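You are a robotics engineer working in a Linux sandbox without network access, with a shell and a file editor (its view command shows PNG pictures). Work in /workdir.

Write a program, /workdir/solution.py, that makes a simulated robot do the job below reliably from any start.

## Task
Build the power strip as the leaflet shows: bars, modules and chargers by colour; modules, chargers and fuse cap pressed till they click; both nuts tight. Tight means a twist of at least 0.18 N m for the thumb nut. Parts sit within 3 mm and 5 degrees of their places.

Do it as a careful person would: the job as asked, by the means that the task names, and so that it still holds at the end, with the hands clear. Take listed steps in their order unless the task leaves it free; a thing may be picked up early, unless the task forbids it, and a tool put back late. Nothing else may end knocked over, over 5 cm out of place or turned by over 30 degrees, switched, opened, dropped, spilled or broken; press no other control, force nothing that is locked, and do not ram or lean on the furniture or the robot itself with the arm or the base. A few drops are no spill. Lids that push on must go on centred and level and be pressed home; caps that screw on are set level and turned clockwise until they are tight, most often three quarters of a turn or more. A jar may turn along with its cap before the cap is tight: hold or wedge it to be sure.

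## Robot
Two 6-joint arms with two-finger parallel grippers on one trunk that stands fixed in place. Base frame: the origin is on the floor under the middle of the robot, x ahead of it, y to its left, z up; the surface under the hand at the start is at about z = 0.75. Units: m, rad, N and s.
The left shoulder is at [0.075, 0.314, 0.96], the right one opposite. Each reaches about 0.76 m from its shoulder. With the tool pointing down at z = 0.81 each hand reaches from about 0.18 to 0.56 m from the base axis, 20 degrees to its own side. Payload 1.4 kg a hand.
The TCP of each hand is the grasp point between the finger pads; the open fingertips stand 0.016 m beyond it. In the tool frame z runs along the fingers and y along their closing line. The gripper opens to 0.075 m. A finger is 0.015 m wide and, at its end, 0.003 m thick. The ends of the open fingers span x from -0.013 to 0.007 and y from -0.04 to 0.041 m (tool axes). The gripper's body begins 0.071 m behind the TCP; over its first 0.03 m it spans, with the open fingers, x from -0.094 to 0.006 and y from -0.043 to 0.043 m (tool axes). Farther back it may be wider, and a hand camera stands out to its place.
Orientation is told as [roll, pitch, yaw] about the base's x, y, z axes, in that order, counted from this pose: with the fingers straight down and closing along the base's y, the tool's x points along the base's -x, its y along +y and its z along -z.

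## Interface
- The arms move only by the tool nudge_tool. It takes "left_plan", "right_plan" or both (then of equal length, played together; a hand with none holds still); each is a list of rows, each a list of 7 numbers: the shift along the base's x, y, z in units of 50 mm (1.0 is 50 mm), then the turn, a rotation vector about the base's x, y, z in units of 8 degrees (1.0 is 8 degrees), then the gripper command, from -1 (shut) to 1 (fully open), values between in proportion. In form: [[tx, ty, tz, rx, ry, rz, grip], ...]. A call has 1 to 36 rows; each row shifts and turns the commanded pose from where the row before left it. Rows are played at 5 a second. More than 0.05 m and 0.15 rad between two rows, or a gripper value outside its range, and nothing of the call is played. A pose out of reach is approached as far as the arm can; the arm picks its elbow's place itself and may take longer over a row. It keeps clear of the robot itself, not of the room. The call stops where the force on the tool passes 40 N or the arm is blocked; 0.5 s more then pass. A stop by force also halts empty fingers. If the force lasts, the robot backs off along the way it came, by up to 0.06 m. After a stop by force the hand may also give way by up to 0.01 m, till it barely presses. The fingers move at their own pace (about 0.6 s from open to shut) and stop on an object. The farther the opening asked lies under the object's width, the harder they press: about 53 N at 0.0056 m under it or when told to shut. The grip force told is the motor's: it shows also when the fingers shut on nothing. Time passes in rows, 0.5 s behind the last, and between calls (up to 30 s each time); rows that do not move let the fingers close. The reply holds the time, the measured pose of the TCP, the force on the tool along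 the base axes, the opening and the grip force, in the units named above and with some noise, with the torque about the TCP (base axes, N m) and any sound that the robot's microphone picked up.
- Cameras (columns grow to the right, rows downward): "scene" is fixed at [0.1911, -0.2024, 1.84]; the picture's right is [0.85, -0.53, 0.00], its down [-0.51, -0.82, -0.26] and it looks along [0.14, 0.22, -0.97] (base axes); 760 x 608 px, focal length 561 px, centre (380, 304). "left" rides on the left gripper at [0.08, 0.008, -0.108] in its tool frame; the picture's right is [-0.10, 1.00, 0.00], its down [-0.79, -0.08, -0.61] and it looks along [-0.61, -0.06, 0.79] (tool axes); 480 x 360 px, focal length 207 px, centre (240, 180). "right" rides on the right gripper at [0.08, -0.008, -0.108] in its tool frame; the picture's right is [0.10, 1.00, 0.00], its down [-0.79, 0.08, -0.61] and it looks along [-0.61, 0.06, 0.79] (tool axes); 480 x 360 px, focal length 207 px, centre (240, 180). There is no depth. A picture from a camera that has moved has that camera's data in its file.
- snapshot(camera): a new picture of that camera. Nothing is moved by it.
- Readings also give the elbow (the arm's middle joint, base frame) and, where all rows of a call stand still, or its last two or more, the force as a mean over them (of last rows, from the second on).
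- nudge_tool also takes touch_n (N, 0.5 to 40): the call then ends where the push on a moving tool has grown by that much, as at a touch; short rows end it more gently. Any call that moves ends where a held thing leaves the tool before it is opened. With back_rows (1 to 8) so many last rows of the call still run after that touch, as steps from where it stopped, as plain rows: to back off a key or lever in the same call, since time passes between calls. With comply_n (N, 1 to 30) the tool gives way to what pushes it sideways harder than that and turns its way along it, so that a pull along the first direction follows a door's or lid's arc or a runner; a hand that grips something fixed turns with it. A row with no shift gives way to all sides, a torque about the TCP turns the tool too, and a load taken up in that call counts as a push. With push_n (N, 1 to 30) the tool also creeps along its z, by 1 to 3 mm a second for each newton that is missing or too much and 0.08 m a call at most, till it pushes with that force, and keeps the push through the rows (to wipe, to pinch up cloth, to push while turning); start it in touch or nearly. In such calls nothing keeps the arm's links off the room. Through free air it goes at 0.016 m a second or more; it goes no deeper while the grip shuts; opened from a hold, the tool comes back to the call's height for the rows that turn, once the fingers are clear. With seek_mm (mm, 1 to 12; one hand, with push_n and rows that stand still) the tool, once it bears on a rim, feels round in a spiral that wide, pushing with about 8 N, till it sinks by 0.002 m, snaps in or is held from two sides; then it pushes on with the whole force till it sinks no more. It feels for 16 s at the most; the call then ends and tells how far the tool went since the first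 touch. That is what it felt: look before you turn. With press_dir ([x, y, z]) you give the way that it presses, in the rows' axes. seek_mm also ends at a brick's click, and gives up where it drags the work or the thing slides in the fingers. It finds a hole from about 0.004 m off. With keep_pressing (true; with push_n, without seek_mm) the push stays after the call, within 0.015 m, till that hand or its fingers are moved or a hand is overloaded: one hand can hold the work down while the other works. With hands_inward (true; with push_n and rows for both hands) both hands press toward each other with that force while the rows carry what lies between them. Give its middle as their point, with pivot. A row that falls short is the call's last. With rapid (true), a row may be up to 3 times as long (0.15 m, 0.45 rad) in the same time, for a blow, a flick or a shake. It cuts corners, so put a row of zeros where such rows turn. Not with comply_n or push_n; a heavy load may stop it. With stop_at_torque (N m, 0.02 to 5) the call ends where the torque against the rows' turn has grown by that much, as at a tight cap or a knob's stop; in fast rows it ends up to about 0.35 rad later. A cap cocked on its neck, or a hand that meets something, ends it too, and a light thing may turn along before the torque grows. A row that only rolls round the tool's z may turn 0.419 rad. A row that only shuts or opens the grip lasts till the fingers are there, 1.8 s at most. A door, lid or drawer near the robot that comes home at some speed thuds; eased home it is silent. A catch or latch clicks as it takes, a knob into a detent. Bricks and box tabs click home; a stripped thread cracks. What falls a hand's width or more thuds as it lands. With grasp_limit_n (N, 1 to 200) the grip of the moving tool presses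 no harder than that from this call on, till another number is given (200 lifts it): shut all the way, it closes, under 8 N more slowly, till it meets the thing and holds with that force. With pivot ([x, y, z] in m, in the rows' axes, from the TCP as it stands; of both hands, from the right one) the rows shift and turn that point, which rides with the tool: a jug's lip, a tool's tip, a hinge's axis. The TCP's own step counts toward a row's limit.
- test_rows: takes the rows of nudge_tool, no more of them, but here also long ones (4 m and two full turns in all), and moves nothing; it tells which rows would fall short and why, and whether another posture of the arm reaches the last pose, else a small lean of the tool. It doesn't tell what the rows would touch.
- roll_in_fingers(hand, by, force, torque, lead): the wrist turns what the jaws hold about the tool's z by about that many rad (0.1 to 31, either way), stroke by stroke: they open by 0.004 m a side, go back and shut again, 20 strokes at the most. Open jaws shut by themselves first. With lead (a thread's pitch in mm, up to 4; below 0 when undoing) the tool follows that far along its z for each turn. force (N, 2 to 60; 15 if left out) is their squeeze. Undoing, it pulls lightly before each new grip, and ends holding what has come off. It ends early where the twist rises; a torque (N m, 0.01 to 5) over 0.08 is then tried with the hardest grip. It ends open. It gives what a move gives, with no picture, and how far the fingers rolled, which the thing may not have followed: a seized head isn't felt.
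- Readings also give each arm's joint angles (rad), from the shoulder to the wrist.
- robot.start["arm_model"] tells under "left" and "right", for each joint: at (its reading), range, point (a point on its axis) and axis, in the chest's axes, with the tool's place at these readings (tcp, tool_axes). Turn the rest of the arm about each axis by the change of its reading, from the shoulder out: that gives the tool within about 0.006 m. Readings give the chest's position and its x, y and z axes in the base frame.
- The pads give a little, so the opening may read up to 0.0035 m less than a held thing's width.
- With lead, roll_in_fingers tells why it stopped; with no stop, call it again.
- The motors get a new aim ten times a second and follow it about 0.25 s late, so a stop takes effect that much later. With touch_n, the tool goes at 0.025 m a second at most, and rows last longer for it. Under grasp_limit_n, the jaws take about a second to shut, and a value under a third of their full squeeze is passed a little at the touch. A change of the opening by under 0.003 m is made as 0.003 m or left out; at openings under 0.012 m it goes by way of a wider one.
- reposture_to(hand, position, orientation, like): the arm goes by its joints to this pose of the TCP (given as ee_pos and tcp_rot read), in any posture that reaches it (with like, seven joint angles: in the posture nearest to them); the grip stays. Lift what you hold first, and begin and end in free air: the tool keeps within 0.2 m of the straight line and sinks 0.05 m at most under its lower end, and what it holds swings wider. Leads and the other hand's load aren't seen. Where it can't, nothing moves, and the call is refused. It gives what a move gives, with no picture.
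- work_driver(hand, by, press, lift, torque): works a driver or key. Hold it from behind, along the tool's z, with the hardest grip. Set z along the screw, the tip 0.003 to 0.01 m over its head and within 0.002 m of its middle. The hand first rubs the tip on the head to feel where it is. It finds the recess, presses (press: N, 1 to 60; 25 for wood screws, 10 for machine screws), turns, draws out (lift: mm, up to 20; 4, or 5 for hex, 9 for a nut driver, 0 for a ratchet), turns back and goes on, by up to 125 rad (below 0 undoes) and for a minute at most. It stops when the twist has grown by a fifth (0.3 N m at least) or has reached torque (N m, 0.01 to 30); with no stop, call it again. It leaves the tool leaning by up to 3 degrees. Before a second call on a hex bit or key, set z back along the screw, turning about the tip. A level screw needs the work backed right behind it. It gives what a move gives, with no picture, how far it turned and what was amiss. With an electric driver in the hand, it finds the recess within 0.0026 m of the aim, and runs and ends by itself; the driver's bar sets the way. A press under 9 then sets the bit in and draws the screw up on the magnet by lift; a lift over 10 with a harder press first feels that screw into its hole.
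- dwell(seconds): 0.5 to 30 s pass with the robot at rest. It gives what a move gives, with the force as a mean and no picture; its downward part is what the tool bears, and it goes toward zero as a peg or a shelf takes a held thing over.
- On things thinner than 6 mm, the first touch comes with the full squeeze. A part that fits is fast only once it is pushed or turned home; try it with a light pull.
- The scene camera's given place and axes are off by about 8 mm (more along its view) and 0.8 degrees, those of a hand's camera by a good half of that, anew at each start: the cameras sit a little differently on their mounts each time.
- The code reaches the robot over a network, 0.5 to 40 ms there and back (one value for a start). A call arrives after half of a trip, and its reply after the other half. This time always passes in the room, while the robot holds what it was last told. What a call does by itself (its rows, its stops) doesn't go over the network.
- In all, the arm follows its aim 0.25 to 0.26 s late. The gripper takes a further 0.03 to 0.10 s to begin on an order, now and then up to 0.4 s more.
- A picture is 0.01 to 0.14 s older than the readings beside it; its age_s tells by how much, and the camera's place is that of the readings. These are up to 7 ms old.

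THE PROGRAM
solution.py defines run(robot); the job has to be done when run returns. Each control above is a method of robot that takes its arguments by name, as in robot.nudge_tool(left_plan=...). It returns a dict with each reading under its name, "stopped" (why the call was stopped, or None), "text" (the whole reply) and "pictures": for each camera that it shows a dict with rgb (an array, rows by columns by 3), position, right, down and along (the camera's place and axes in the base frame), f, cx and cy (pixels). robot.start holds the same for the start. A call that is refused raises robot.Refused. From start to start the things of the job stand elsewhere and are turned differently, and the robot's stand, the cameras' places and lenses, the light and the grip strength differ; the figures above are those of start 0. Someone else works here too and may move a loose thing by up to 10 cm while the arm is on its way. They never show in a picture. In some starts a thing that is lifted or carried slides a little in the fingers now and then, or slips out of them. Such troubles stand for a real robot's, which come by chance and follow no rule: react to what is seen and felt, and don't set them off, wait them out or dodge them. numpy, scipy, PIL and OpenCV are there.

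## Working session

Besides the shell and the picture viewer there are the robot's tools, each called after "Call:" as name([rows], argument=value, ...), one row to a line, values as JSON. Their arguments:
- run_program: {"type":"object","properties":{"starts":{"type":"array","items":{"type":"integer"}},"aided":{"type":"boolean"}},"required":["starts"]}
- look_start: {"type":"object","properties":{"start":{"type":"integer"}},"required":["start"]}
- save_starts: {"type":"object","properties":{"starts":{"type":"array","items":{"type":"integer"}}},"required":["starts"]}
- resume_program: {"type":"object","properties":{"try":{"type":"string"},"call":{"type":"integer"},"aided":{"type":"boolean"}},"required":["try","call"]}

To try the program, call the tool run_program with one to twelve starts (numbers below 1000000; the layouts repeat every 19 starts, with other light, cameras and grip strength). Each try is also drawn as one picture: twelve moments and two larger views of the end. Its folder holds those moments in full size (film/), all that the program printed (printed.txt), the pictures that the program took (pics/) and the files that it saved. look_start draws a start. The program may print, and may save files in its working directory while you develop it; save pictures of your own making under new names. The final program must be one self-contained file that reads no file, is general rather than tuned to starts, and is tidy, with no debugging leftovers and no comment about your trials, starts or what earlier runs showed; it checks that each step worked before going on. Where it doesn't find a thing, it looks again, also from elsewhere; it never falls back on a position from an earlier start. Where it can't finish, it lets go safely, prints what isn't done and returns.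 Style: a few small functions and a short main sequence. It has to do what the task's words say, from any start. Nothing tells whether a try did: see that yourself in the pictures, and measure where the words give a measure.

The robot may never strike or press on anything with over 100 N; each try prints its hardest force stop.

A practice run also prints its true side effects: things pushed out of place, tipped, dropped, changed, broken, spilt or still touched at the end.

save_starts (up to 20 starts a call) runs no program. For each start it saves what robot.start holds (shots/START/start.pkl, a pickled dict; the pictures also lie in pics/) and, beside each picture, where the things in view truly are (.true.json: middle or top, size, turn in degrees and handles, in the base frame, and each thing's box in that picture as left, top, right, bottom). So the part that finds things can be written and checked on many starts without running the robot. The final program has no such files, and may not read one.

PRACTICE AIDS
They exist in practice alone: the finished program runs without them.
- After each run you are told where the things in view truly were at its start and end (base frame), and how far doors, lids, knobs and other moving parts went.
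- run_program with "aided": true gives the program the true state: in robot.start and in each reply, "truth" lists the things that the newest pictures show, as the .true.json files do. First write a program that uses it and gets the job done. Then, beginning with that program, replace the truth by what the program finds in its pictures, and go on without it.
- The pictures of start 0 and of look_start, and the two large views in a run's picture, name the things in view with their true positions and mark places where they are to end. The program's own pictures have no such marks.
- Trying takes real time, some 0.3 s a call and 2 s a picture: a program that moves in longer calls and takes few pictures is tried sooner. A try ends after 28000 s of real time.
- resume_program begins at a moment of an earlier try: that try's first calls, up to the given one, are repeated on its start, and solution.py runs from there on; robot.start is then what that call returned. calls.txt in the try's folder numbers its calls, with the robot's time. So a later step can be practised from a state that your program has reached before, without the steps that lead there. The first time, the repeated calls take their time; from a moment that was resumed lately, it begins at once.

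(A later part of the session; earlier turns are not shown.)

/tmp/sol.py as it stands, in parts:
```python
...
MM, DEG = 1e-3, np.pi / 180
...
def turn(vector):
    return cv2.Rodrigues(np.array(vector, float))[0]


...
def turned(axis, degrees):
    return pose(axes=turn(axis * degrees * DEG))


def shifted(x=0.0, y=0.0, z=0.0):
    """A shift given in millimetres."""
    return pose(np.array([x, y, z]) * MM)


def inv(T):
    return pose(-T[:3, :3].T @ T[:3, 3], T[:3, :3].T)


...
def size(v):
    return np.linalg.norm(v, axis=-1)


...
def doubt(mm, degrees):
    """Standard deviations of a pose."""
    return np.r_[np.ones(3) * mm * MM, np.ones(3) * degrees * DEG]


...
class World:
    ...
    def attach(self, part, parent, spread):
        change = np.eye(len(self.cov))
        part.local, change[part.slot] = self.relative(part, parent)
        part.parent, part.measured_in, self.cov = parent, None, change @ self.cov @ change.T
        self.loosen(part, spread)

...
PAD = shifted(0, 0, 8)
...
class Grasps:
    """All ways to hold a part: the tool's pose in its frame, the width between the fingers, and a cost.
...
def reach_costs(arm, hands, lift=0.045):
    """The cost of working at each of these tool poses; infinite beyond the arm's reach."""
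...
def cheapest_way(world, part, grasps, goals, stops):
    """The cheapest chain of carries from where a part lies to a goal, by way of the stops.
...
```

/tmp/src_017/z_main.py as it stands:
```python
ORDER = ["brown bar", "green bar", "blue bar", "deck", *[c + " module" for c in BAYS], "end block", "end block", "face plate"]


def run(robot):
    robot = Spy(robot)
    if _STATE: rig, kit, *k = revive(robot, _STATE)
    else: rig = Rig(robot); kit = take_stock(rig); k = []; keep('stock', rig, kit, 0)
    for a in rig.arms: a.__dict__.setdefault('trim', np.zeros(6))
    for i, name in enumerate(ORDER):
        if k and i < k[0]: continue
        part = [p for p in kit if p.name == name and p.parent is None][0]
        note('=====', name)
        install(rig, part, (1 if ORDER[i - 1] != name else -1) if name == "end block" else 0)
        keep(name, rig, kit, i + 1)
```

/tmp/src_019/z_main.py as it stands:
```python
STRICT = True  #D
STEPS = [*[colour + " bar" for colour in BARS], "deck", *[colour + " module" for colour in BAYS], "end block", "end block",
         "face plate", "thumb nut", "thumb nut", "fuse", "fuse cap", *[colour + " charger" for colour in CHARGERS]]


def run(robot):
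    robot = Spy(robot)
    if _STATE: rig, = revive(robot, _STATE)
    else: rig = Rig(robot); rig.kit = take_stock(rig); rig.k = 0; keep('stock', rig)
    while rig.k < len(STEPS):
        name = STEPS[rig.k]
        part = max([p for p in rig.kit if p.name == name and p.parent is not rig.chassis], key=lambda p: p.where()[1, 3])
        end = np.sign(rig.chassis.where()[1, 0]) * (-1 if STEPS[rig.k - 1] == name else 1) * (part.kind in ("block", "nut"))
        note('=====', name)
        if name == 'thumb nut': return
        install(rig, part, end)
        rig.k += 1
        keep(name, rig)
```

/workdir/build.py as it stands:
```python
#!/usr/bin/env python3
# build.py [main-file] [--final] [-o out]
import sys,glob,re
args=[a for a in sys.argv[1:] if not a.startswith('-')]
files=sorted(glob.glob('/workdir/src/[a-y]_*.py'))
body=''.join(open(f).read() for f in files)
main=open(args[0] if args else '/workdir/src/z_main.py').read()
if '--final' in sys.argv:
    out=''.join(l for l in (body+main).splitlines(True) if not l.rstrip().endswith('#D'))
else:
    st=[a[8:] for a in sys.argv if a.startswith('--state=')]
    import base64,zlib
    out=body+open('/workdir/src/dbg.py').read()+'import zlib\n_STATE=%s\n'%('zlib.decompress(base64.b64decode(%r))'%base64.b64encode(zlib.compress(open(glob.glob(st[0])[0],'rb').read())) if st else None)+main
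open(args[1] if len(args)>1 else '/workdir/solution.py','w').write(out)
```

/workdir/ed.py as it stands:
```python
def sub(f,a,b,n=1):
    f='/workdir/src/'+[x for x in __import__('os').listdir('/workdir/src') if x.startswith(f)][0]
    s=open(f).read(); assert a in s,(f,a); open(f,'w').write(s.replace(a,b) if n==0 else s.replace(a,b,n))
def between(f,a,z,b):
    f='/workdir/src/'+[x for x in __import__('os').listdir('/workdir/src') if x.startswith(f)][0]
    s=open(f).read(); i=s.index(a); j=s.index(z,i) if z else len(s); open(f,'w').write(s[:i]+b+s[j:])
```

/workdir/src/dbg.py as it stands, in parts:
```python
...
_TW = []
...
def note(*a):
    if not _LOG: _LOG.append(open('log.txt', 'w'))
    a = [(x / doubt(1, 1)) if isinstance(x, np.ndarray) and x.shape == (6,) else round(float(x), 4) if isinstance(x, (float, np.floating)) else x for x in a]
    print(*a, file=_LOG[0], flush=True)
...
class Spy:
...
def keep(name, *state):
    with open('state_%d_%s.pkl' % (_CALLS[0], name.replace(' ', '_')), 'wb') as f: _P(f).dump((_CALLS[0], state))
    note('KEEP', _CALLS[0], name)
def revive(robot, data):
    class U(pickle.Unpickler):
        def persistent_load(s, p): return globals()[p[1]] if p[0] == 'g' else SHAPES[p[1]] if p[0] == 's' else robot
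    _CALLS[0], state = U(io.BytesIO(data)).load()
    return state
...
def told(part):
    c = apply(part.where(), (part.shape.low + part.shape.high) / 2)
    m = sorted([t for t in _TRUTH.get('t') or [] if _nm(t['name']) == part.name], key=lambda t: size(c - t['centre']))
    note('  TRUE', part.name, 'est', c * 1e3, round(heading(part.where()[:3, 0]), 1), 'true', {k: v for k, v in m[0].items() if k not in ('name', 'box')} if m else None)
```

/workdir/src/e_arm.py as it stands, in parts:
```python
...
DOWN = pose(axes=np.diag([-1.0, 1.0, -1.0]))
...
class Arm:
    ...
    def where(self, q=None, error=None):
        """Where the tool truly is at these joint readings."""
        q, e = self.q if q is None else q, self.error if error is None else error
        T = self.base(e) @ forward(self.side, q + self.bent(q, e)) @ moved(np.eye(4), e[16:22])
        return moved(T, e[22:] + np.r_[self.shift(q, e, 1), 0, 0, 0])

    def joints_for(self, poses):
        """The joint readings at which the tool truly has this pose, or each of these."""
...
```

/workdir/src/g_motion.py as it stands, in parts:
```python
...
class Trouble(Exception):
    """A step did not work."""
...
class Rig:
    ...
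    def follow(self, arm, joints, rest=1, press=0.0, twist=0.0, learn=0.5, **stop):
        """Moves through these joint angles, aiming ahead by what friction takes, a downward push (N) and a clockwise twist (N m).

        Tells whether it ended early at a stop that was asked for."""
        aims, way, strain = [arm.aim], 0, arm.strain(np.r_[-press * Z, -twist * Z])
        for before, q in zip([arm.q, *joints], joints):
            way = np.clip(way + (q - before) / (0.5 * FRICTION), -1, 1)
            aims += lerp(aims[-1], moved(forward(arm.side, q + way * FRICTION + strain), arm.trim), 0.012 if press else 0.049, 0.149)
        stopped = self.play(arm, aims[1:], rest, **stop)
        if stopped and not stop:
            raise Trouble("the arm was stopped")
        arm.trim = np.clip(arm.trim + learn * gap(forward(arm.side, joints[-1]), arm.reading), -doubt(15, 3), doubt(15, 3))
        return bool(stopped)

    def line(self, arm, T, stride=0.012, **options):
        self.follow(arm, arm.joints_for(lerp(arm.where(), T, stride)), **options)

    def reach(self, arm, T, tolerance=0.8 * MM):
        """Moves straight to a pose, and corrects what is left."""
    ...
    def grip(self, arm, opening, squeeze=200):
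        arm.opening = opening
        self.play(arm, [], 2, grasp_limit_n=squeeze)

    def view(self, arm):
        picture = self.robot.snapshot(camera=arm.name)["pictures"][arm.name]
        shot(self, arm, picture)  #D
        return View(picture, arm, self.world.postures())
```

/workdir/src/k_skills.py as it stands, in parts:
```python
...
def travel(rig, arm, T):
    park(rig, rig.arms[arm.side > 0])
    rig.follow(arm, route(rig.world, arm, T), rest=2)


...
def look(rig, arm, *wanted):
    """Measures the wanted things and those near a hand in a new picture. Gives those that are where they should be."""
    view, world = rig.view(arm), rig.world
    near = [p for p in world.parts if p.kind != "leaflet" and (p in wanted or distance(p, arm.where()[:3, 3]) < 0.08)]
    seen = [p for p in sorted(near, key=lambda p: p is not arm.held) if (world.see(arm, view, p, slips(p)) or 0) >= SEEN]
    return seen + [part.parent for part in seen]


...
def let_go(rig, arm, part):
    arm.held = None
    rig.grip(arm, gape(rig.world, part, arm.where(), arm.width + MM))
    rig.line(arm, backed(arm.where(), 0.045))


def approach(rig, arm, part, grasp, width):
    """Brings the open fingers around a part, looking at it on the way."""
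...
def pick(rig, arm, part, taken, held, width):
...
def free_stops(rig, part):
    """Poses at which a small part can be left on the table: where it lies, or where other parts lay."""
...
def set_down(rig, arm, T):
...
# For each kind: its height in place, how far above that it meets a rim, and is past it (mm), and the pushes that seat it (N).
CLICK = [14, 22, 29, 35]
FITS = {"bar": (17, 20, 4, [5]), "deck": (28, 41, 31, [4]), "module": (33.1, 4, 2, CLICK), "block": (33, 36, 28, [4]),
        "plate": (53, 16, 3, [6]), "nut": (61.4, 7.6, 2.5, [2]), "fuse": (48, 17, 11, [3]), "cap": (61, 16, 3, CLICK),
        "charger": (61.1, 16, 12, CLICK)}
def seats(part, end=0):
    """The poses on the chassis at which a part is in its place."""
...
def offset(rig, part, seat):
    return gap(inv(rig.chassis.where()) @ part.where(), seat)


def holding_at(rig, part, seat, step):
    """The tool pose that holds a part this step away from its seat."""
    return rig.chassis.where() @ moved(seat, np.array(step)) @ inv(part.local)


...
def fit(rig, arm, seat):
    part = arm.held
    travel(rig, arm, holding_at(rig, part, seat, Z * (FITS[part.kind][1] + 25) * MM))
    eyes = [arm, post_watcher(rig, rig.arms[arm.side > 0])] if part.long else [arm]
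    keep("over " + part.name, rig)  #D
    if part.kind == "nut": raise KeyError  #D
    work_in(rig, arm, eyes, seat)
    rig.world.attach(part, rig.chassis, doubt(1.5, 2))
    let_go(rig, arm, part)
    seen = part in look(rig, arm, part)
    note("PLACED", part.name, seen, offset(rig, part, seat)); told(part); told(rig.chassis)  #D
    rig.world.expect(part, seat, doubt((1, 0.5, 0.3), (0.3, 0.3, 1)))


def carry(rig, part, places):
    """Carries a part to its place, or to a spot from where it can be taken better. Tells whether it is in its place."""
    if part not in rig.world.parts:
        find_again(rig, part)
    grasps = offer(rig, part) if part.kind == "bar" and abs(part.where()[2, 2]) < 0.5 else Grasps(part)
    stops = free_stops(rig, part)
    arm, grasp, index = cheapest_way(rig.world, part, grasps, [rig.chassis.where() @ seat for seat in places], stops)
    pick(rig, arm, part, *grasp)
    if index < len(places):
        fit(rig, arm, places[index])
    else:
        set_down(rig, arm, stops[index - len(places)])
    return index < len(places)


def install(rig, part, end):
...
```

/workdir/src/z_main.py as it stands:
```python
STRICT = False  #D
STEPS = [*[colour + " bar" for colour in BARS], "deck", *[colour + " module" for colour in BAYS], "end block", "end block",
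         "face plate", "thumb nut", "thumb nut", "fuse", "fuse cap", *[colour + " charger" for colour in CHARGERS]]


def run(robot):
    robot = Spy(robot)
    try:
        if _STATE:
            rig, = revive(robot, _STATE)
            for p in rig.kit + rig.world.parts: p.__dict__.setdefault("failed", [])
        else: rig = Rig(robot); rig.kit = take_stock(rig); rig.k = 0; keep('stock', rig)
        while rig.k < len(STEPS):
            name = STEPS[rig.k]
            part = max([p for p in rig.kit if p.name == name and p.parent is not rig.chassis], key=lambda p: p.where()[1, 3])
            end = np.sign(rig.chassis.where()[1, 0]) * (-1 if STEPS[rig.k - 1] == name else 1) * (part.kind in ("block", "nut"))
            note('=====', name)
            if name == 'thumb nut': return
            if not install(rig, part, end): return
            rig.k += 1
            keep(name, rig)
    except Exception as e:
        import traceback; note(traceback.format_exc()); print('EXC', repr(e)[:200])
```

```bash
cd /workdir
python3 - <<'E'
from ed import *
sub('k_','''    if part.kind == "nut": raise KeyError  #D
''','')
sub('k_','''def carry(''','''def twist_home(rig, arm):
    """Twists ever harder; tells whether what is held withstands the twist of a tight nut."""
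    for twist in np.arange(0.5, 1.5, 0.1):
        rig.follow(arm, [arm.q], rest=2, press=2, twist=twist, learn=0)
        if arm.twist > TIGHT:
            return True
    return False


def tighten(rig, nut):
    """Screws a nut down by quarter turns till it is tight."""
    stroke = np.array([turned(Z, -angle) for angle in np.arange(0, 106, 7.5)])
    grasps = np.array([shifted(z=8) @ turned(Z, yaw) @ turned(Y, -pitch) @ DOWN @ inv(PAD)
                       for yaw in np.arange(22.5, 360, 45) for pitch in range(-10, 41, 5)])
    costs = np.array([reach_costs(arm, nut.where() @ stroke[:, None] @ grasps, 0.01).clip(0, 99).mean(0) for arm in rig.arms])
    arm, grasp = rig.arms[costs.min(1).argmin()], grasps[costs.min(0).argmin()]
    approach(rig, arm, nut, grasp, 26.4 * MM)
    joints, opening = arm.joints_for(nut.where() @ stroke[:13] @ grasp), arm.opening
    for _ in range(36):
        rig.grip(arm, 0)
        if rig.follow(arm, joints[1:], press=2, learn=0, stop_at_torque=0.15) and twist_home(rig, arm):
            rig.follow(arm, [arm.q], learn=0)
            return let_go(rig, arm, nut)
        rig.grip(arm, opening)
        rig.follow(arm, joints[size(joints - arm.q).argmin()::-1], learn=0.3)
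    raise Trouble("it does not get tight")


def carry(''')
sub('k_','''CLICK = [14, 22, 29, 35]
''','''CLICK = [14, 22, 29, 35]
TIGHT = 0.36
''')
sub('k_','''        fit(rig, arm, places[index])
''','''        fit(rig, arm, places[index])
        if part.kind == "nut":
            tighten(rig, part)
''')
sub('g_','-doubt(15, 3), doubt(15, 3)','-doubt(20, 5), doubt(20, 5)')
E
cat > exp/e15.py <<'E'
STRICT=True
def run(robot):
  robot = Spy(robot); rig, part, arm, seat = revive(robot, _STATE); w = rig.world
  try:
    _TW.append(1); rig.grip(arm, 0); note(twist_home(rig, arm)); rig.follow(arm, [arm.q], learn=0); let_go(rig, arm, part); look(rig, arm); told(part); _TW.clear()
    for name in ['fuse', 'fuse cap', 'white charger', 'red charger', 'blue charger']:
        note('=====', name); keep('before ' + name, rig)
        install(rig, [p for p in rig.kit if p.name == name][0], 0)
  except Exception as e:
    import traceback; note(traceback.format_exc()); print('EXC', repr(e)[:200])
E
python3 build.py exp/e15.py '--state=runs/025_start40/state_716*'
```

```text
(no output)
```

Call:
resume_program(try="025_start40", call=716, aided=true)

```text
start 40: the program ran to its end; ended at 1128 s after 98 calls; force stops 0; side effects: rail fuse link is still touched; picture: runs/028_start40/film.png
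truly, at the start (base frame, m): strip chassis middle [0.388, -0.029, 0.784], turned -87.0 degrees; brown bus bar middle [0.496, 0.162, 0.761], turned -87.0 degrees; green bus bar middle [0.529, 0.164, 0.761], turned -87.0 degrees; blue bus bar middle [0.463, 0.16, 0.761], turned -87.0 degrees; module deck middle [0.541, -0.195, 0.766], turned -94.0 degrees; face plate middle [0.253, -0.08, 0.764], turned -82.0 degrees; end block middle [0.358, -0.256, 0.761], turned -93.0 degrees; end block middle [0.331, -0.453, 0.76], turned 4.0 degrees; fuse module middle [0.246, 0.267, 0.766], turned -74.0 degrees; lamp module middle [0.314, 0.272, 0.765], turned -81.0 degrees; white socket module middle [0.227, 0.366, 0.764], turned 22.0 degrees; red socket module middle [0.399, 0.227, 0.764], turned -87.0 degrees; blue socket module middle [0.248, 0.178, 0.764], turned 59.0 degrees; usb module middle [0.414, 0.467, 0.764], turned 73.0 degrees; thumb nut middle [0.296, -0.369, 0.758], turned -33.0 degrees; thumb nut middle [0.438, -0.291, 0.758], turned -173.0 degrees
truly, at the end (base frame, m): strip chassis middle [0.387, -0.029, 0.784], turned -87.0 degrees; brown bus bar middle [0.368, -0.028, 0.767], turned -87.0 degrees; module deck middle [0.388, -0.028, 0.782], turned -87.0 degrees; face plate middle [0.388, -0.028, 0.805], turned -87.0 degrees; end block middle [0.379, 0.144, 0.793], turned -86.0 degrees; end block middle [0.397, -0.201, 0.793], turned 93.0 degrees; cartridge fuse middle [0.379, 0.098, 0.831], turned -116.0 degrees; fuse module middle [0.382, 0.097, 0.799], turned -87.0 degrees; lamp module middle [0.384, 0.047, 0.799], turned -87.0 degrees; white socket module middle [0.387, -0.003, 0.797], turned -87.0 degrees; red socket module middle [0.389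, -0.053, 0.797], turned -86.0 degrees; blue socket module middle [0.392, -0.103, 0.797], turned 93.0 degrees; usb module middle [0.394, -0.153, 0.797], turned -87.0 degrees; thumb nut middle [0.296, -0.369, 0.758], turned -33.0 degrees; thumb nut middle [0.396, -0.2, 0.815], turned -51.0 degrees; fuse cap middle [0.571, 0.257, 0.762], turned 107.0 degrees
fuse: it does not go in
EXC Trouble('it does not go in')
```

```bash
cd /workdir && ./lg 028 '^see.*(module|block|plate|deck|bar)|grasp_limit|miss' 230; cat runs/028_start40/printed.txt
```

```text
#718 1004.1 r 3 at [ 394.8 -200.1 828.7] lag [-1.7 1.3 -3.9] F [ 0.7 -0.6 4.6] w 26.0 T 0.16 lagz -2.5931
#719 1005.2 r 3 at [ 394.8 -200. 828.6] lag [-1.4 -0. -3.9] F [ 2.6 -0.4 3.7] w 26.0 T 0.22 lagz -3.2962
#720 1006.4 r 3 at [ 394.8 -200. 828.5] lag [-1.4 -0. -3.9] F [ 2.3 -0.7 4.2] w 26.0 T 0.23 lagz -3.6523
#721 1007.5 r 3 at [ 394.6 -200.1 828.5] lag [-1.4 0. -4. ] F [1.8 0.3 4.7] w 26.0 T 0.25 lagz -3.4943
#722 1008.6 r 3 at [ 394.7 -200.1 828.5] lag [-1.6 -0. -4. ] F [1.7 0.2 3.8] w 26.0 T 0.24 lagz -3.796
#723 1009.7 r 3 at [ 394.6 -200.1 828.5] lag [-1.4 -0.2 -4. ] F [2.3 0.1 2.4] w 26.0 T 0.29 lagz -3.7533
#724 1010.8 r 3 at [ 394.5 -200. 828.2] lag [-1.2 -0.2 -3.7] F [ 1.6 -0.9 1.5] w 26.0 T 0.34 lagz -4.2837
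#725 1012.0 r 3 at [ 394.5 -200. 828.3] lag [-1.1 -0.1 -4. ] F [ 1.5 -0.2 4.5] w 26.0 T 0.33 lagz -4.4127
#726 1013.1 r 3 at [ 394.5 -200.1 828.3] lag [-0.7 -0.1 -4. ] F [ 1.3 -0. 2.9] w 26.0 T 0.45 lagz -4.6004
True
#727 1014.0 r 2 at [ 394.7 -200.1 828.8] lag [ 0.1 -1. -0.5] F [ 0.9 0.4 -0.1] w 26.0 T -0.06 lagz -0.4011
#729 1016.6 r 5 at [ 394.8 -200.3 872.2] lag [0.9 1. 4.8] F [-0.2 -0.4 -0.3] w 40.9 T 0.02 lagz -0.9167
#730 shot 0 right
see right chassis 384 0.85 False [-0.8 -0.5 0.3 0.2 -0.1 0.2]
see right thumb nut 95 0.28 False [0. 0. 0. 0. 0. 0.]
 TRUE thumb nut est [ 395.2 -199.3 821.7] -162.4 true {[0.396, -0.2, 0.815], 'yaw': -51.0, 'tilt': 0}
===== fuse
KEEP 730 before fuse
way fuse 3.0026 [(0, 329, 11)] 24 2
route right 16 0.0 0.0317
#731 1021.3 r 17 at [ 258.6 -480.3 950.2] lag [-1.8 1.4 1.4] F [ 1.9 -0.4 -0.1] w 40.9
route left 11 0.0 0.0428
#732 1024.6 l 13 at [400.2 309. 824.7] lag [-2.2 1.1 1.5] F [-0.9 0. -0.1] w 31.0
#733 shot 1 left
see left fuse holder 113 0.76 False [ 0.1 0.1 -0. -0.1 0. -0.1]
see left fuse 39 0.88 False [-0.2 0.2 -0.3 0.2 -0. -0.1]
#734 1025.8 l 3 at [397.9 311.4 805.9] lag [-4.6 -0.4 -0.2] F [-0.6 -0.4 -0.1] w 20.0
#735 shot 2 left
see left fuse holder 114 0.74 False [ 0.4 -0.5 -0. -0. -0. -0. ]
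see left fuse 28 0.81 False [-0.2 0.1 -0.2 0.1 0.1 0. ]
#736 1027.1 l 3 at [398.5 311.6 789.7] lag [-5.2 -1.8 -0.5] F [-2.3 -0.8 0.4] w 20.0
#737 1028.0 l 2 at [398.9 310.9 789.7] lag [-3.8 -1.8 3.1] F [ 1. 0. -0.7] w 20.0
#738 shot 3 left
see left fuse holder 105 0.62 False [-0. 0.1 -0.1 0.1 -0.1 -0.1]
see left fuse 29 0.76 False [ 0. 0. -0.1 0.1 0.2 0.1]
 TRUE fuse est [398.7 310.1 769. ] 92.8 true {[0.398, 0.307, 0.769], 'yaw': -87.0, 'tilt': 0}
#740 1031.2 l 7 at [400.1 311.2 819. ] lag [-3. -1. 6.1] F [ 0.6 -0.5 -0.9] w 4.8
#741 shot 4 left
see left fuse 29 0.91 True [ 0. -0.2 1.2 1.1 -0.6 -0.5]
see left fuse holder 115 0.75 False [ 0.3 -0.1 -0.2 0. 0. -0. ]
 TRUE fuse est [401. 310.8 797.4] 92.7 true {[0.4, 0.308, 0.798], 'yaw': -87.0, 'tilt': 1}
in hand [-0.2 -0. 0.5 0.6 1.2 -0. ] 0.0048
route left 15 0.0102 0.0192
#742 1035.4 l 17 at [380.1 98.4 876.6] lag [-3.4 0.6 2.7] F [-2.1 1.4 -0.3] w 4.8
KEEP 742 over fuse
#743 shot 5 left
see left fuse 37 0.78 False [0. 0. 0. 0. 0. 0.]
see left chassis 284 0.82 False [-0.5 -0.6 0.8 0.1 -0. 0.1]
#744 1037.4 l 3 at [379.8 97.1 862. ] lag [-5.1 0.4 0.1] F [0.8 0.2 1.2] w 4.8
 off 41.8 [ 0.6 0.1 26.3 -0. -0.1 -0.3] [0. 0.] False [0.8 0.2 1.2]
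#745 shot 6 left
see left fuse 37 0.88 False [0. 0. 0. 0. 0. 0.]
see left chassis 283 0.9 False [-0.5 -0.5 0.6 -0. -0.1 0.1]
#746 1039.3 l 3 at [379. 98.4 855.6] lag [-3.5 0.6 0.7] F [-0.2 1.4 0.3] w 4.8
 off 26.4 [-0.8 -0.7 19.9 0.1 0.1 0.1] [0. 0.] False [-0.2 1.4 0.3]
#747 shot 7 left
see left fuse 37 0.92 False [0. 0. 0. 0. 0. 0.]
see left chassis 290 0.87 False [ 1. -0.5 0.7 0. 0.1 -0. ]
#748 1041.3 l 3 at [380.7 96.8 853.7] lag [-4.6 1.3 -0.9] F [ 0.4 -0.6 0.5] w 4.8
 off 20.5 [ 1.2 1. 18. 0.3 -0.3 -0.1] [0. 0.] False [ 0.4 -0.6 0.5]
#749 shot 8 left
see left fuse 37 0.85 False [0. 0. 0. 0. 0. 0.]
see left chassis 287 0.91 False [-0.7 0.1 0.5 -0.1 -0.1 0. ]
#750 1043.2 l 3 at [380.1 97.9 850.8] lag [-5. 0.6 -0.9] F [0.1 0. 1.3] w 4.8
 off 17.9 [-0.1 0.2 15.1 0. -0. -0.1] [0. 0.] False [0.1 0. 1.3]
#751 shot 9 left
see left fuse 30 0.93 False [0. 0. 0. 0. 0. 0.]
see left chassis 282 0.92 False [-0.7 -0.3 0.1 -0.1 -0. 0. ]
#752 1045.3 l 3 at [380.5 97.7 849.9] lag [-5.6 0.5 -2.7] F [ 2.2 -1.1 3.6] w 4.8
 off 15.3 [ 0.1 0.8 14.3 0.3 -0.1 -0. ] [0. 0.] False [ 2.2 -1.1 3.6]
#753 shot 10 left
see left fuse 30 0.91 False [0. 0. 0. 0. 0. 0.]
see left chassis 285 0.89 False [-0. 0.6 0.6 -0.1 -0. -0. ]
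#754 1047.3 l 3 at [380.1 98. 849.7] lag [-4.9 -0.2 -3.2] F [0.6 0.3 1.6] w 4.8
 off 14.2 [-0.3 0.3 14. 0.1 -0. -0. ] [0. 0.] False [0.6 0.3 1.6]
#755 shot 11 left
see left fuse 30 0.92 False [0. 0. 0. 0. 0. 0.]
see left chassis 285 0.94 False [-0.2 -0.1 0.2 -0.1 -0. 0. ]
#756 1049.2 l 3 at [380.1 98.1 849.6] lag [-5.7 -0.2 -6.4] F [0.5 0.1 5.3] w 4.8
 off 14.2 [-0.3 0.3 13.9 0.1 -0.1 -0. ] [0. 0.] False [0.5 0.1 5.3]
#757 shot 12 left
see left fuse 29 0.86 False [0. 0. 0. 0. 0. 0.]
see left chassis 285 0.96 False [-0.2 -0.2 0.2 -0.1 0. 0. ]
#758 1052.0 l 7 at [380.6 97.6 850. ] lag [-6.1 0.4 -3.9] F [0.8 0.4 2.2] w 4.8
 off 14.2 [ 0.2 0.9 14.3 0.3 -0.2 0. ] [-0. 0.] True [0.8 0.4 2.2]
#759 shot 13 left
see left fuse 30 0.92 False [0. 0. 0. 0. 0. 0.]
see left chassis 292 0.94 False [-0.1 0.1 0.3 -0.1 0. -0. ]
#760 1054.8 l 7 at [380.4 97.7 849.8] lag [-6.3 0. -3.6] F [-0.1 -0.1 0.7] w 4.8
 off 14.3 [ 0.1 0.6 14.2 0.1 -0.2 -0.1] [ 0. -0.] True [-0.1 -0.1 0.7]
#761 shot 14 left
see left fuse 30 0.83 False [0. 0. 0. 0. 0. 0.]
see left chassis 282 0.9 False [-0.4 -0.3 0. -0.1 -0. 0.1]
#762 1056.7 l 3 at [380.5 97.6 849.4] lag [-6.2 0.9 -6.4] F [0. 0. 4.3] w 4.8
 off 14.1 [ 0.1 0.8 13.8 0.2 0. 0.1] [ 0. -0.] False [0. 0. 4.3]
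#763 shot 15 left
see left fuse 28 0.86 False [0. 0. 0. 0. 0. 0.]
see left chassis 294 0.93 False [ 0.2 -0.1 0.4 -0. 0.1 -0.1]
#764 1059.6 l 7 at [380.5 97.4 849.9] lag [-6.6 -0.2 -4.1] F [-0.7 0.5 2.9] w 4.8
 off 13.9 [ 0.5 0.8 14.2 0.2 -0.3 -0.2] [0.2 0.2] True [-0.7 0.5 2.9]
#765 shot 16 left
see left fuse 30 0.88 False [0. 0. 0. 0. 0. 0.]
see left chassis 282 0.91 False [ 0.2 -0. 0.1 -0. 0. -0. ]
#766 1062.4 l 7 at [379.9 98.1 850.2] lag [-5.5 1.3 -3.9] F [ 0.9 -0.8 3.6] w 4.8
 off 14.4 [-0.4 0.3 14.5 0.3 -0. 0.2] [-0.4 -0.1] True [ 0.9 -0.8 3.6]
#767 shot 17 left
see left fuse 30 0.95 False [0. 0. 0. 0. 0. 0.]
see left chassis 292 0.94 False [-0.1 -0.3 0.3 -0.1 0. 0. ]
#768 1065.2 l 7 at [380.1 97.5 849.9] lag [-6.5 0.1 -3.7] F [-0.1 0.2 1.1] w 4.8
 off 14.3 [ 0.4 0.4 14.2 0.3 -0.3 -0.3] [ 0.4 -0.3] True [-0.1 0.2 1.1]
#769 shot 18 left
see left fuse 30 0.83 False [0. 0. 0. 0. 0. 0.]
see left chassis 285 0.93 False [-0.3 -0.5 0.1 -0. -0. 0.1]
#770 1067.3 l 3 at [380.4 97.5 849.8] lag [-7.1 -0.1 -6.5] F [ 1.5 -0.7 4.4] w 4.8
 off 14.4 [ 0.4 0.7 14.2 0.3 -0.3 0.1] [ 0.4 -0.3] False [ 1.5 -0.7 4.4]
#771 shot 19 left
see left fuse 30 0.92 False [0. 0. 0. 0. 0. 0.]
see left chassis 296 0.92 False [ 0.2 -0. 0.4 -0.1 0. -0. ]
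#772 1070.1 l 7 at [380.8 97.5 850. ] lag [-5.9 1.6 -3.7] F [ 0.4 -0.6 4.9] w 4.8
 off 14.4 [ 0.4 1.2 14.4 0.4 -0.3 -0.1] [-0.2 0.6] True [ 0.4 -0.6 4.9]
#773 shot 20 left
see left fuse 30 0.92 False [0. 0. 0. 0. 0. 0.]
see left chassis 286 0.87 False [ 0.4 0.2 0.1 -0. 0. -0. ]
#774 1072.8 l 7 at [380.2 97.1 849.9] lag [-7.1 1.5 -3.8] F [ 1.7 -1.4 4.3] w 4.8
 off 14.2 [ 0.8 0.5 14.3 0.4 -0.3 0.1] [-0.3 -0.6] True [ 1.7 -1.4 4.3]
#775 shot 21 left
see left fuse 30 0.9 False [0. 0. 0. 0. 0. 0.]
see left chassis 299 0.92 False [-0.5 -0. 0.2 -0. 0. 0. ]
#776 1075.7 l 7 at [380.5 97.4 849.9] lag [-6.7 0.8 -3.7] F [ 0.9 -0.4 4.4] w 4.8
 off 14.2 [ 0.5 0.9 14.2 0.5 -0.3 0.2] [0.7 0.3] True [ 0.9 -0.4 4.4]
#777 shot 22 left
see left fuse 30 0.9 False [0. 0. 0. 0. 0. 0.]
see left chassis 300 0.97 False [ 0.2 -0.3 0.2 -0.1 0. 0. ]
#778 1078.5 l 7 at [380.1 97.9 850. ] lag [-6.6 1.2 -3.8] F [ 0.7 -0.9 4.6] w 4.8
 off 14.3 [ 0. 0.5 14.4 0.4 -0.4 -0.4] [-0.7 0.3] True [ 0.7 -0.9 4.6]
#779 shot 23 left
see left fuse 30 0.81 False [0. 0. 0. 0. 0. 0.]
see left chassis 286 0.95 False [-0.2 0. -0.1 -0.1 -0. 0. ]
#780 1081.3 l 7 at [379.8 97.6 849.7] lag [-7.7 0.1 -3.5] F [-0.3 -0.3 2.4] w 4.8
 off 14.2 [ 0.2 0.1 14. 0.3 -0.2 0.2] [ 0.4 -0.8] True [-0.3 -0.3 2.4]
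#781 shot 24 left
see left fuse 30 0.83 False [0. 0. 0. 0. 0. 0.]
see left chassis 301 0.93 False [-0.5 -0.2 0.1 -0. 0. -0. ]
#782 1084.2 l 7 at [380.1 98. 850. ] lag [-6.2 0.5 -3.7] F [1.4 0. 3.6] w 4.8
 off 14.4 [-0.2 0.4 14.4 0.2 -0.1 0. ] [0.3 0.9] True [1.4 0. 3.6]
#783 shot 25 left
see left fuse 30 0.82 False [0. 0. 0. 0. 0. 0.]
see left chassis 287 0.9 False [-0.2 -0.2 0.3 -0.1 -0. 0.1]
#784 1087.0 l 7 at [379.9 98.5 850.2] lag [-7.2 0.7 -3.9] F [-0.7 0.1 2.1] w 4.8
 off 14.4 [-0.6 0.4 14.5 0.5 -0.2 -0.2] [-0.8 -0.5] True [-0.7 0.1 2.1]
#785 shot 26 left
see left fuse 30 0.85 False [0. 0. 0. 0. 0. 0.]
see left chassis 290 0.95 False [ 0.4 -0.3 -0. -0. 0.1 -0. ]
#786 1089.9 l 7 at [380. 97.2 850.1] lag [-7.3 -0. -3.6] F [0.4 0.2 2. ] w 4.8
 off 14.5 [ 0.7 0.3 14.4 0.4 -0.3 0.1] [ 1. -0.2] True [0.4 0.2 2. ]
#787 shot 27 left
see left fuse 30 0.92 False [0. 0. 0. 0. 0. 0.]
see left chassis 301 0.9 False [-0.4 -0.3 0.3 -0. -0. 0. ]
#788 1092.8 l 7 at [380.3 98.2 849.9] lag [-6.5 0.7 -3.6] F [-2.7 1.1 1.6] w 4.8
 off 14.4 [-0.4 0.6 14.3 0.3 -0.2 0.1] [-0.6 0.8] True [-2.7 1.1 1.6]
#789 shot 28 left
see left fuse 30 0.83 False [0. 0. 0. 0. 0. 0.]
see left chassis 288 0.94 False [ 0.3 -0.2 -0. -0. 0. 0. ]
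#790 1094.9 l 3 at [380.4 97.6 850. ] lag [-6. 2. -6.7] F [ 0.4 -0.5 4.8] w 4.8
 off 14.4 [ 0.2 0.7 14.4 0.3 -0.2 0.1] [-0.6 0.8] False [ 0.4 -0.5 4.8]
#791 shot 29 left
see left fuse 30 0.81 False [0. 0. 0. 0. 0. 0.]
see left chassis 297 0.92 False [ 0.1 0.4 0.4 -0.1 0. -0. ]
#792 1097.9 l 7 at [379.8 97.8 850.1] lag [-8.1 -0.1 -3.8] F [ 2.4 -0.2 6.8] w 4.8
 off 14.4 [ 0. 0.1 14.5 0.4 -0.2 0. ] [-0.1 -1.1] True [ 2.4 -0.2 6.8]
#793 shot 30 left
see left fuse 30 0.82 False [0. 0. 0. 0. 0. 0.]
see left chassis 293 0.92 False [-0.5 -0.1 -0.1 -0.1 -0. 0. ]
#794 1100.8 l 7 at [380.9 97.3 849.9] lag [-7.7 -0.4 -3.6] F [ 0.5 -0.6 2.9] w 4.8
 off 14.4 [ 0.5 1. 14.2 0.1 0.1 0.1] [0.9 0.7] True [ 0.5 -0.6 2.9]
#795 shot 31 left
see left fuse 30 0.81 False [0. 0. 0. 0. 0. 0.]
see left chassis 288 0.94 False [ 0.1 -0.1 0.4 -0. 0. -0. ]
#796 1103.7 l 7 at [380.6 97.9 849.2] lag [-8.1 1.1 -3. ] F [ 0.9 -1.3 3.1] w 4.8
 off 14.3 [-0.1 0.8 13.5 0.2 -0.1 -0.2] [-1.2 0. ] True [ 0.9 -1.3 3.1]
#797 shot 32 left
see left fuse 28 0.83 False [0. 0. 0. 0. 0. 0.]
see left chassis 281 0.95 False [ 0. -0.1 -0.2 -0. -0. -0. ]
#798 1106.5 l 7 at [380.3 97.3 849.3] lag [-9.1 -0.3 -3.8] F [ 1.5 -0.8 3.4] w 4.8
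 off 13.5 [ 0.6 0.6 13.6 0.3 -0.2 0.2] [ 0.9 -0.8] True [ 1.5 -0.8 3.4]
#799 shot 33 left
see left fuse 28 0.83 False [0. 0. 0. 0. 0. 0.]
see left chassis 299 0.92 False [-0.5 0.1 0.3 -0. -0. -0. ]
#800 1109.4 l 7 at [380.6 97.8 849.7] lag [-7.4 0.7 -4.2] F [ 1. -0.8 5.1] w 4.8
 off 13.5 [ 0. 0.9 14. 0.3 -0.2 -0.2] [-0.1 1.2] True [ 1. -0.8 5.1]
#801 shot 34 left
see left fuse 30 0.85 False [0. 0. 0. 0. 0. 0.]
see left chassis 283 0.93 False [ 0.1 -0. 0.2 -0.1 0. 0. ]
#802 1112.2 l 7 at [379.9 97.7 849.4] lag [-8.7 1.5 -3.4] F [ 2.2 -1.1 5.4] w 4.8
 off 14.0 [ 0.2 0.3 13.7 0.5 -0.3 0.2] [-0.8 -1. ] True [ 2.2 -1.1 5.4]
#803 shot 35 left
see left fuse 28 0.81 False [0. 0. 0. 0. 0. 0.]
see left chassis 296 0.93 False [-0.5 -0.4 -0. -0. -0. 0. ]
#804 1115.0 l 7 at [380.3 97.8 849.6] lag [-8.6 -0.9 -3.7] F [ 2.6 -0.7 3.3] w 4.8
 off 14.0 [ 0.2 0.8 14. 0.6 -0.4 0.1] [1.3 0.2] True [ 2.6 -0.7 3.3]
#805 shot 36 left
see left fuse 29 0.86 False [0. 0. 0. 0. 0. 0.]
see left chassis 295 0.95 False [-0. 0.1 0.1 -0. -0. -0. ]
#806 1117.8 l 7 at [380.6 98.2 849.6] lag [-8.4 0.8 -3.7] F [ 2. -0.7 4.1] w 4.8
 off 14.0 [-0.1 1.2 14. 0.8 -0.5 -0.2] [-1.1 0.8] True [ 2. -0.7 4.1]
#807 shot 37 left
see left fuse 28 0.83 False [0. 0. 0. 0. 0. 0.]
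see left chassis 293 0.88 False [ 0.3 0.3 -0. -0.1 -0. 0. ]
#808 1120.6 l 7 at [379.7 98. 849.3] lag [-9.5 -0.3 -3.8] F [2. 0.6 1.3] w 4.8
 off 13.5 [-0.1 0.2 13.6 0.7 -0.3 0.3] [ 0.3 -1.3] True [2. 0.6 1.3]
#809 shot 38 left
see left fuse 28 0.79 False [0. 0. 0. 0. 0. 0.]
see left chassis 311 0.93 False [-0.2 -0.5 0. -0. 0. -0. ]
#810 1122.7 l 3 at [380. 98. 849.6] lag [-10.7 -1.1 -6.5] F [ 1.1 -0.6 4.6] w 4.8
 off 14.2 [ 0.1 0.7 13.9 0.9 -0.6 -0.1] [ 0.3 -1.3] False [ 1.1 -0.6 4.6]
#811 shot 39 left
see left fuse 28 0.79 False [0. 0. 0. 0. 0. 0.]
see left chassis 304 0.95 False [-0.2 0. 0. -0.1 -0. 0. ]
#812 1125.6 l 7 at [380.2 98.1 850.1] lag [-8. -1. -4.1] F [0.6 0.5 3.6] w 4.8
 off 14.1 [-0.2 0.6 14.4 0.4 -0.2 -0. ] [0.7 1.2] True [0.6 0.5 3.6]
#813 shot 40 left
see left fuse 30 0.89 False [0. 0. 0. 0. 0. 0.]
see left chassis 290 0.91 False [ 0.3 0. 0.1 -0.1 0. -0. ]
#814 1128.3 l 7 at [378.6 98.9 851.8] lag [-7.8 -0.3 -5.5] F [ 0.7 -0.9 4.2] w 4.8
 off 14.5 [-1. -1. 16.1 0.5 -0.3 -0.3] [-1.4 -0.4] True [ 0.7 -0.9 4.2]
TROUBLE fuse it does not go in
Traceback (most recent call last):
 File "solution.py", line 1628, in run
 install(rig, [p for p in rig.kit if p.name == name][0], 0)
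 ~~~~~~~^^^^^^^^^^^^^^^^^^^^^^^^^^^^^^^^^^^^^^^^^^^^^^^^^^^
 File "solution.py", line 1555, in install
 if carry(rig, part, seats(part, end)):
 ~~~~~^^^^^^^^^^^^^^^^^^^^^^^^^^^^^
 File "solution.py", line 1544, in carry
 fit(rig, arm, places[index])
 ~~~^^^^^^^^^^^^^^^^^^^^^^^^^
 File "solution.py", line 1499, in fit
 work_in(rig, arm, eyes, seat)
 ~~~~~~~^^^^^^^^^^^^^^^^^^^^^^
 File "solution.py", line 1491, in work_in
 raise Trouble("it does not go in")
<run_path>.Trouble: it does not go in

fuse: it does not go in
EXC Trouble('it does not go in')
```

```bash
cd /workdir && export OMP_NUM_THREADS=1 && python3 sh.py 028_start40 3 6 9 12 -s 3 -c 150,110,330,270 -n -k 2 && ls start0/pics && cat start0/pics/000_scene.json | head -30 | cut -c1-300
```

```text
000_left.json
000_left.png
000_right.json
000_right.png
000_scene.json
000_scene.png
{"position": [0.1911, -0.2024, 1.84], "right": [0.8479, -0.5302, 0.0], "down": [-0.5123, -0.8193, -0.2577], "along": [0.1366, 0.2185, -0.9662], "f": 560.6, "cx": 380.0, "cy": 304.0, "age_s": 0.035}
```

View /workdir/v/a.png

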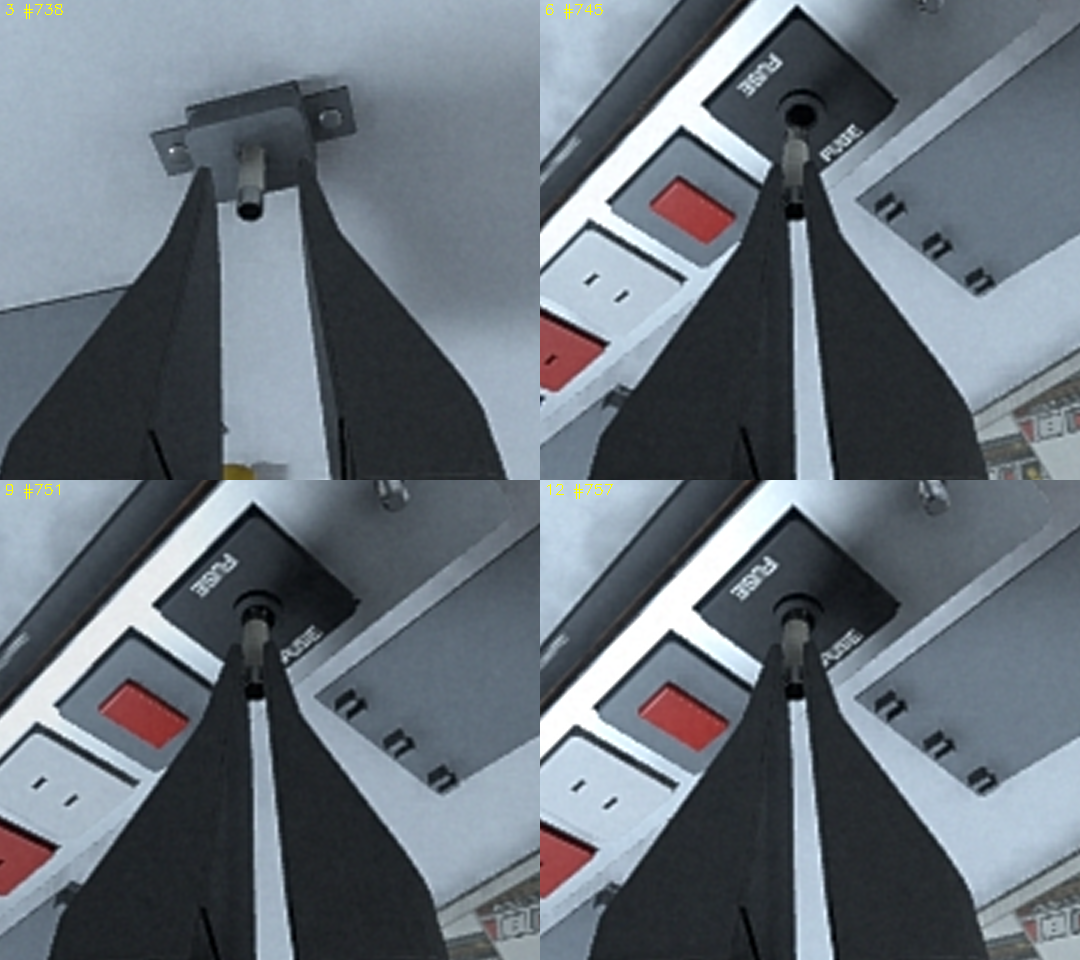

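```bash
cd /workdir && cat > exp/e16.py <<'E'
STRICT=True
def run(robot):
  robot = Spy(robot); rig, = revive(robot, _STATE); w = rig.world
  try:
    arm = w.arms[0]; part = arm.held; seat = seats(part)[11]
    for h in (26, 20, 19, 19):
        look(rig, arm, part, rig.chassis); rig.reach(arm, holding_at(rig, part, seat, Z * h * MM), .6 * MM)
    rig.line(arm, holding_at(rig, part, seat, Z * 12 * MM), learn=0); note('off', offset(rig, part, seat)); keep('rim', rig)
    for p in (3, 6, 9, 12, 16, 20, 25):
        rig.follow(arm, [arm.q], rest=2, press=p, learn=0); note('off', p, offset(rig, part, seat)); rig.view(arm); told(part)
  except Exception as e:
    import traceback; note(traceback.format_exc()); print('EXC', repr(e)[:200])
E
python3 build.py exp/e16.py '--state=runs/028_start40/state_742*'
```

```text
(no output)
```

Call:
resume_program(try="028_start40", call=742, aided=true)

```text
start 40: the program ran to its end; ended at 1053 s after 24 calls; force stops 0; side effects: rail fuse link is still touched; picture: runs/029_start40/film.png
truly, at the start (base frame, m): strip chassis middle [0.388, -0.029, 0.784], turned -87.0 degrees; brown bus bar middle [0.496, 0.162, 0.761], turned -87.0 degrees; green bus bar middle [0.529, 0.164, 0.761], turned -87.0 degrees; blue bus bar middle [0.463, 0.16, 0.761], turned -87.0 degrees; module deck middle [0.541, -0.195, 0.766], turned -94.0 degrees; face plate middle [0.253, -0.08, 0.764], turned -82.0 degrees; end block middle [0.358, -0.256, 0.761], turned -93.0 degrees; end block middle [0.331, -0.453, 0.76], turned 4.0 degrees; fuse module middle [0.246, 0.267, 0.766], turned -74.0 degrees; lamp module middle [0.314, 0.272, 0.765], turned -81.0 degrees; white socket module middle [0.227, 0.366,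 0.764], turned 22.0 degrees; red socket module middle [0.399, 0.227, 0.764], turned -87.0 degrees; blue socket module middle [0.248, 0.178, 0.764], turned 59.0 degrees; usb module middle [0.414, 0.467, 0.764], turned 73.0 degrees; thumb nut middle [0.296, -0.369, 0.758], turned -33.0 degrees; thumb nut middle [0.438, -0.291, 0.758], turned -173.0 degrees
truly, at the end (base frame, m): strip chassis middle [0.387, -0.029, 0.784], turned -87.0 degrees; brown bus bar middle [0.368, -0.028, 0.767], turned -87.0 degrees; module deck middle [0.388, -0.028, 0.782], turned -87.0 degrees; face plate middle [0.388, -0.028, 0.805], turned -87.0 degrees; end block middle [0.379, 0.144, 0.793], turned -86.0 degrees; end block middle [0.397, -0.201, 0.793], turned 93.0 degrees; cartridge fuse middle [0.381, 0.097, 0.815], turned -102.0 degrees; fuse module middle [0.382, 0.097, 0.799], turned -87.0 degrees; lamp module middle [0.384, 0.047, 0.799], turned -87.0 degrees; white socket module middle [0.387, -0.003, 0.797], turned -87.0 degrees; red socket module middle [0.389, -0.053, 0.797], turned -86.0 degrees; blue socket module middle [0.392, -0.103, 0.797], turned 93.0 degrees; usb module middle [0.394, -0.153, 0.797], turned -87.0 degrees; thumb nut middle [0.296, -0.369, 0.758], turned -33.0 degrees; thumb nut middle [0.396, -0.2, 0.815], turned -51.0 degrees; fuse cap middle [0.571, 0.257, 0.762], turned 107.0 degrees
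```

```bash
cd /workdir && ./lg 029 '^see|shot|grasp_limit|miss' 230 | sed -n '/^off/,$p'
```

```text
off [-0.9 0.6 13.5 0.3 -0. -0. ]
KEEP 752 rim
#753 1045.8 l 3 at [380.2 98.3 849. ] lag [-5. 1.2 -3.9] F [-0.6 -0.1 1.9] w 4.8
off 3 [-0.8 0.6 13.4 0.3 -0.1 0. ]
 TRUE fuse est [381.3 98.2 827.5] 77.9 true {[0.381, 0.097, 0.829], 'yaw': -102.0, 'tilt': 1}
#755 1047.0 l 3 at [380.5 98.4 848.7] lag [ -6.5 1.6 -10.5] F [-0.8 0.2 4.3] w 4.8
off 6 [-0.9 0.9 13.1 0.3 -0.1 0.1]
 TRUE fuse est [381.6 98.4 827.2] 77.9 true {[0.381, 0.097, 0.829], 'yaw': -102.0, 'tilt': 1}
#757 1048.1 l 3 at [380.7 98.3 846.1] lag [ -7.5 3.4 -14.9] F [-1.6 0.5 6.5] w 4.8
off 9 [-0.8 1.1 10.4 0.2 -0.1 0.1]
 TRUE fuse est [381.8 98.3 824.6] 77.9 true {[0.381, 0.097, 0.827], 'yaw': -102.0, 'tilt': 1}
#759 1049.3 l 3 at [380.8 98.6 843.7] lag [ -8.9 4.2 -21.9] F [-1.5 0.6 9.6] w 4.8
off 12 [-1.1 1.1 8.1 0.1 0.1 0.1]
 TRUE fuse est [381.8 98.6 822.2] 77.9 true {[0.381, 0.097, 0.825], 'yaw': -102.0, 'tilt': 1}
#761 1050.4 l 3 at [380.8 98.7 841.4] lag [-10.9 5.7 -30.8] F [-0.2 -0.5 12.5] w 4.8
off 16 [-1.3 1.1 5.8 0.1 0.1 0.1]
 TRUE fuse est [381.8 98.7 819.9] 77.9 true {[0.381, 0.097, 0.823], 'yaw': -102.0, 'tilt': 1}
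#763 1051.5 l 3 at [381.1 98.9 833.2] lag [-13.7 7.5 -33.6] F [-0.2 -0.7 15.1] w 4.8
off 20 [-1.6 1.3 -2.5 -0.2 0.3 0.1]
 TRUE fuse est [382.1 99. 811.6] 77.9 true {[0.381, 0.097, 0.815], 'yaw': -102.0, 'tilt': 1}
#765 1052.9 l 4 at [380.9 98.9 831.9] lag [-16.4 9.7 -51.4] F [-0.2 -0.3 23.9] w 4.8
off 25 [-1.6 1. -3.7 -0.3 0.3 -0.1]
 TRUE fuse est [381.8 99. 810.4] 77.8 true {[0.381, 0.097, 0.815], 'yaw': -102.0, 'tilt': 0}
```

```bash
cd /workdir && cat > exp/e17.py <<'E'
STRICT=True
def run(robot):
  robot = Spy(robot); rig, = revive(robot, _STATE); w = rig.world
  try:
    arm = w.arms[0]; part = arm.held; seat = seats(part)[11]
    for name in ['fuse cap', 'white charger', 'red charger', None]:
        rig.heard = ''
        for p in (3, 6, 9, 12, 16, 20, 25, 30) if part.kind != 'fuse' else (12, 20, 28):
            rig.follow(arm, [arm.q], rest=2, press=p, learn=0); note('off', p, offset(rig, part, seat)); rig.view(arm); told(part)
            if 'snap' in rig.heard: break
        rig.follow(arm, [arm.q], press=1, learn=0); note('off end', offset(rig, part, seat))
        w.attach(part, rig.chassis, doubt(1.5, 2)); let_go(rig, arm, part); note('PLACED', part in look(rig, arm, part), offset(rig, part, seat)); told(part); told(rig.chassis)
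        if not name: break
        note('=====', name); keep('before ' + name, rig)
        part = [p for p in rig.kit if p.name == name][0]; places = seats(part)
        while True:
            stops = free_stops(rig, part)
            arm, grasp, index = cheapest_way(rig.world, part, Grasps(part), [rig.chassis.where() @ seat for seat in places], stops)
            pick(rig, arm, part, *grasp)
            if index < len(places): break
            set_down(rig, arm, stops[index - len(places)])
        seat = places[index]; travel(rig, arm, holding_at(rig, part, seat, Z * .045)); keep('over ' + name, rig)
        for h in (30, 23, 22):
            look(rig, arm, part, rig.chassis); rig.reach(arm, holding_at(rig, part, seat, Z * (h - 3 * (part.kind != 'cap')) * MM), .6 * MM)
        for h in (18, 14, 10, 6, 2):
            rig.line(arm, holding_at(rig, part, seat, Z * h * MM), learn=0); note('off h', h, offset(rig, part, seat))
            if offset(rig, part, seat)[2] > (h + 3) * MM: break
  except Exception as e:
    import traceback; note(traceback.format_exc()); print('EXC', repr(e)[:200])
E
python3 - <<'E'
from ed import *
sub('k_','"fuse": (48, 17, 11, [3])','"fuse": (49, 16, 14.5, [12, 20, 28])')
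E
python3 build.py exp/e17.py '--state=runs/029_start40/state_752*'
```

```text
(no output)
```

Call:
resume_program(try="029_start40", call=752, aided=true)

```text
start 40: the program ran to its end; ended at 1118 s after 63 calls; force stops 0; side effects: none; picture: runs/030_start40/film.png
truly, at the start (base frame, m): strip chassis middle [0.388, -0.029, 0.784], turned -87.0 degrees; brown bus bar middle [0.496, 0.162, 0.761], turned -87.0 degrees; green bus bar middle [0.529, 0.164, 0.761], turned -87.0 degrees; blue bus bar middle [0.463, 0.16, 0.761], turned -87.0 degrees; module deck middle [0.541, -0.195, 0.766], turned -94.0 degrees; face plate middle [0.253, -0.08, 0.764], turned -82.0 degrees; end block middle [0.358, -0.256, 0.761], turned -93.0 degrees; end block middle [0.331, -0.453, 0.76], turned 4.0 degrees; fuse module middle [0.246, 0.267, 0.766], turned -74.0 degrees; lamp module middle [0.314, 0.272, 0.765], turned -81.0 degrees; white socket module middle [0.227, 0.366, 0.764], turned 22.0 degrees; red socket module middle [0.399, 0.227, 0.764], turned -87.0 degrees; blue socket module middle [0.248, 0.178, 0.764], turned 59.0 degrees; usb module middle [0.414, 0.467, 0.764], turned 73.0 degrees; thumb nut middle [0.296, -0.369, 0.758], turned -33.0 degrees; thumb nut middle [0.438, -0.291, 0.758], turned -173.0 degrees
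truly, at the end (base frame, m): strip chassis middle [0.388, -0.029, 0.784], turned -87.0 degrees; module deck middle [0.388, -0.028, 0.782], turned -87.0 degrees; face plate middle [0.388, -0.028, 0.805], turned -87.0 degrees; end block middle [0.379, 0.144, 0.793], turned -86.0 degrees; end block middle [0.397, -0.201, 0.793], turned 93.0 degrees; fuse module middle [0.382, 0.097, 0.799], turned -87.0 degrees; lamp module middle [0.384, 0.047, 0.799], turned -87.0 degrees; white socket module middle [0.387, -0.003, 0.797], turned -87.0 degrees; red socket module middle [0.389, -0.053, 0.797], turned -86.0 degrees; blue socket module middle [0.392, -0.103, 0.797], turned 93.0 degrees; usb module middle [0.394, -0.153, 0.797], turned -87.0 degrees; thumb nut middle [0.296, -0.369, 0.758], turned -33.0 degrees; thumb nut middle [0.396, -0.2, 0.815], turned -51.0 degrees; fuse cap middle [0.377, 0.1, 0.827], turned 168.0 degrees; white test charger middle [0.492, -0.507, 0.761], turned -33.0 degrees; red test charger middle [0.367, -0.307, 0.784], turned -87.0 degrees
EXC Trouble('it is not where it was')
```

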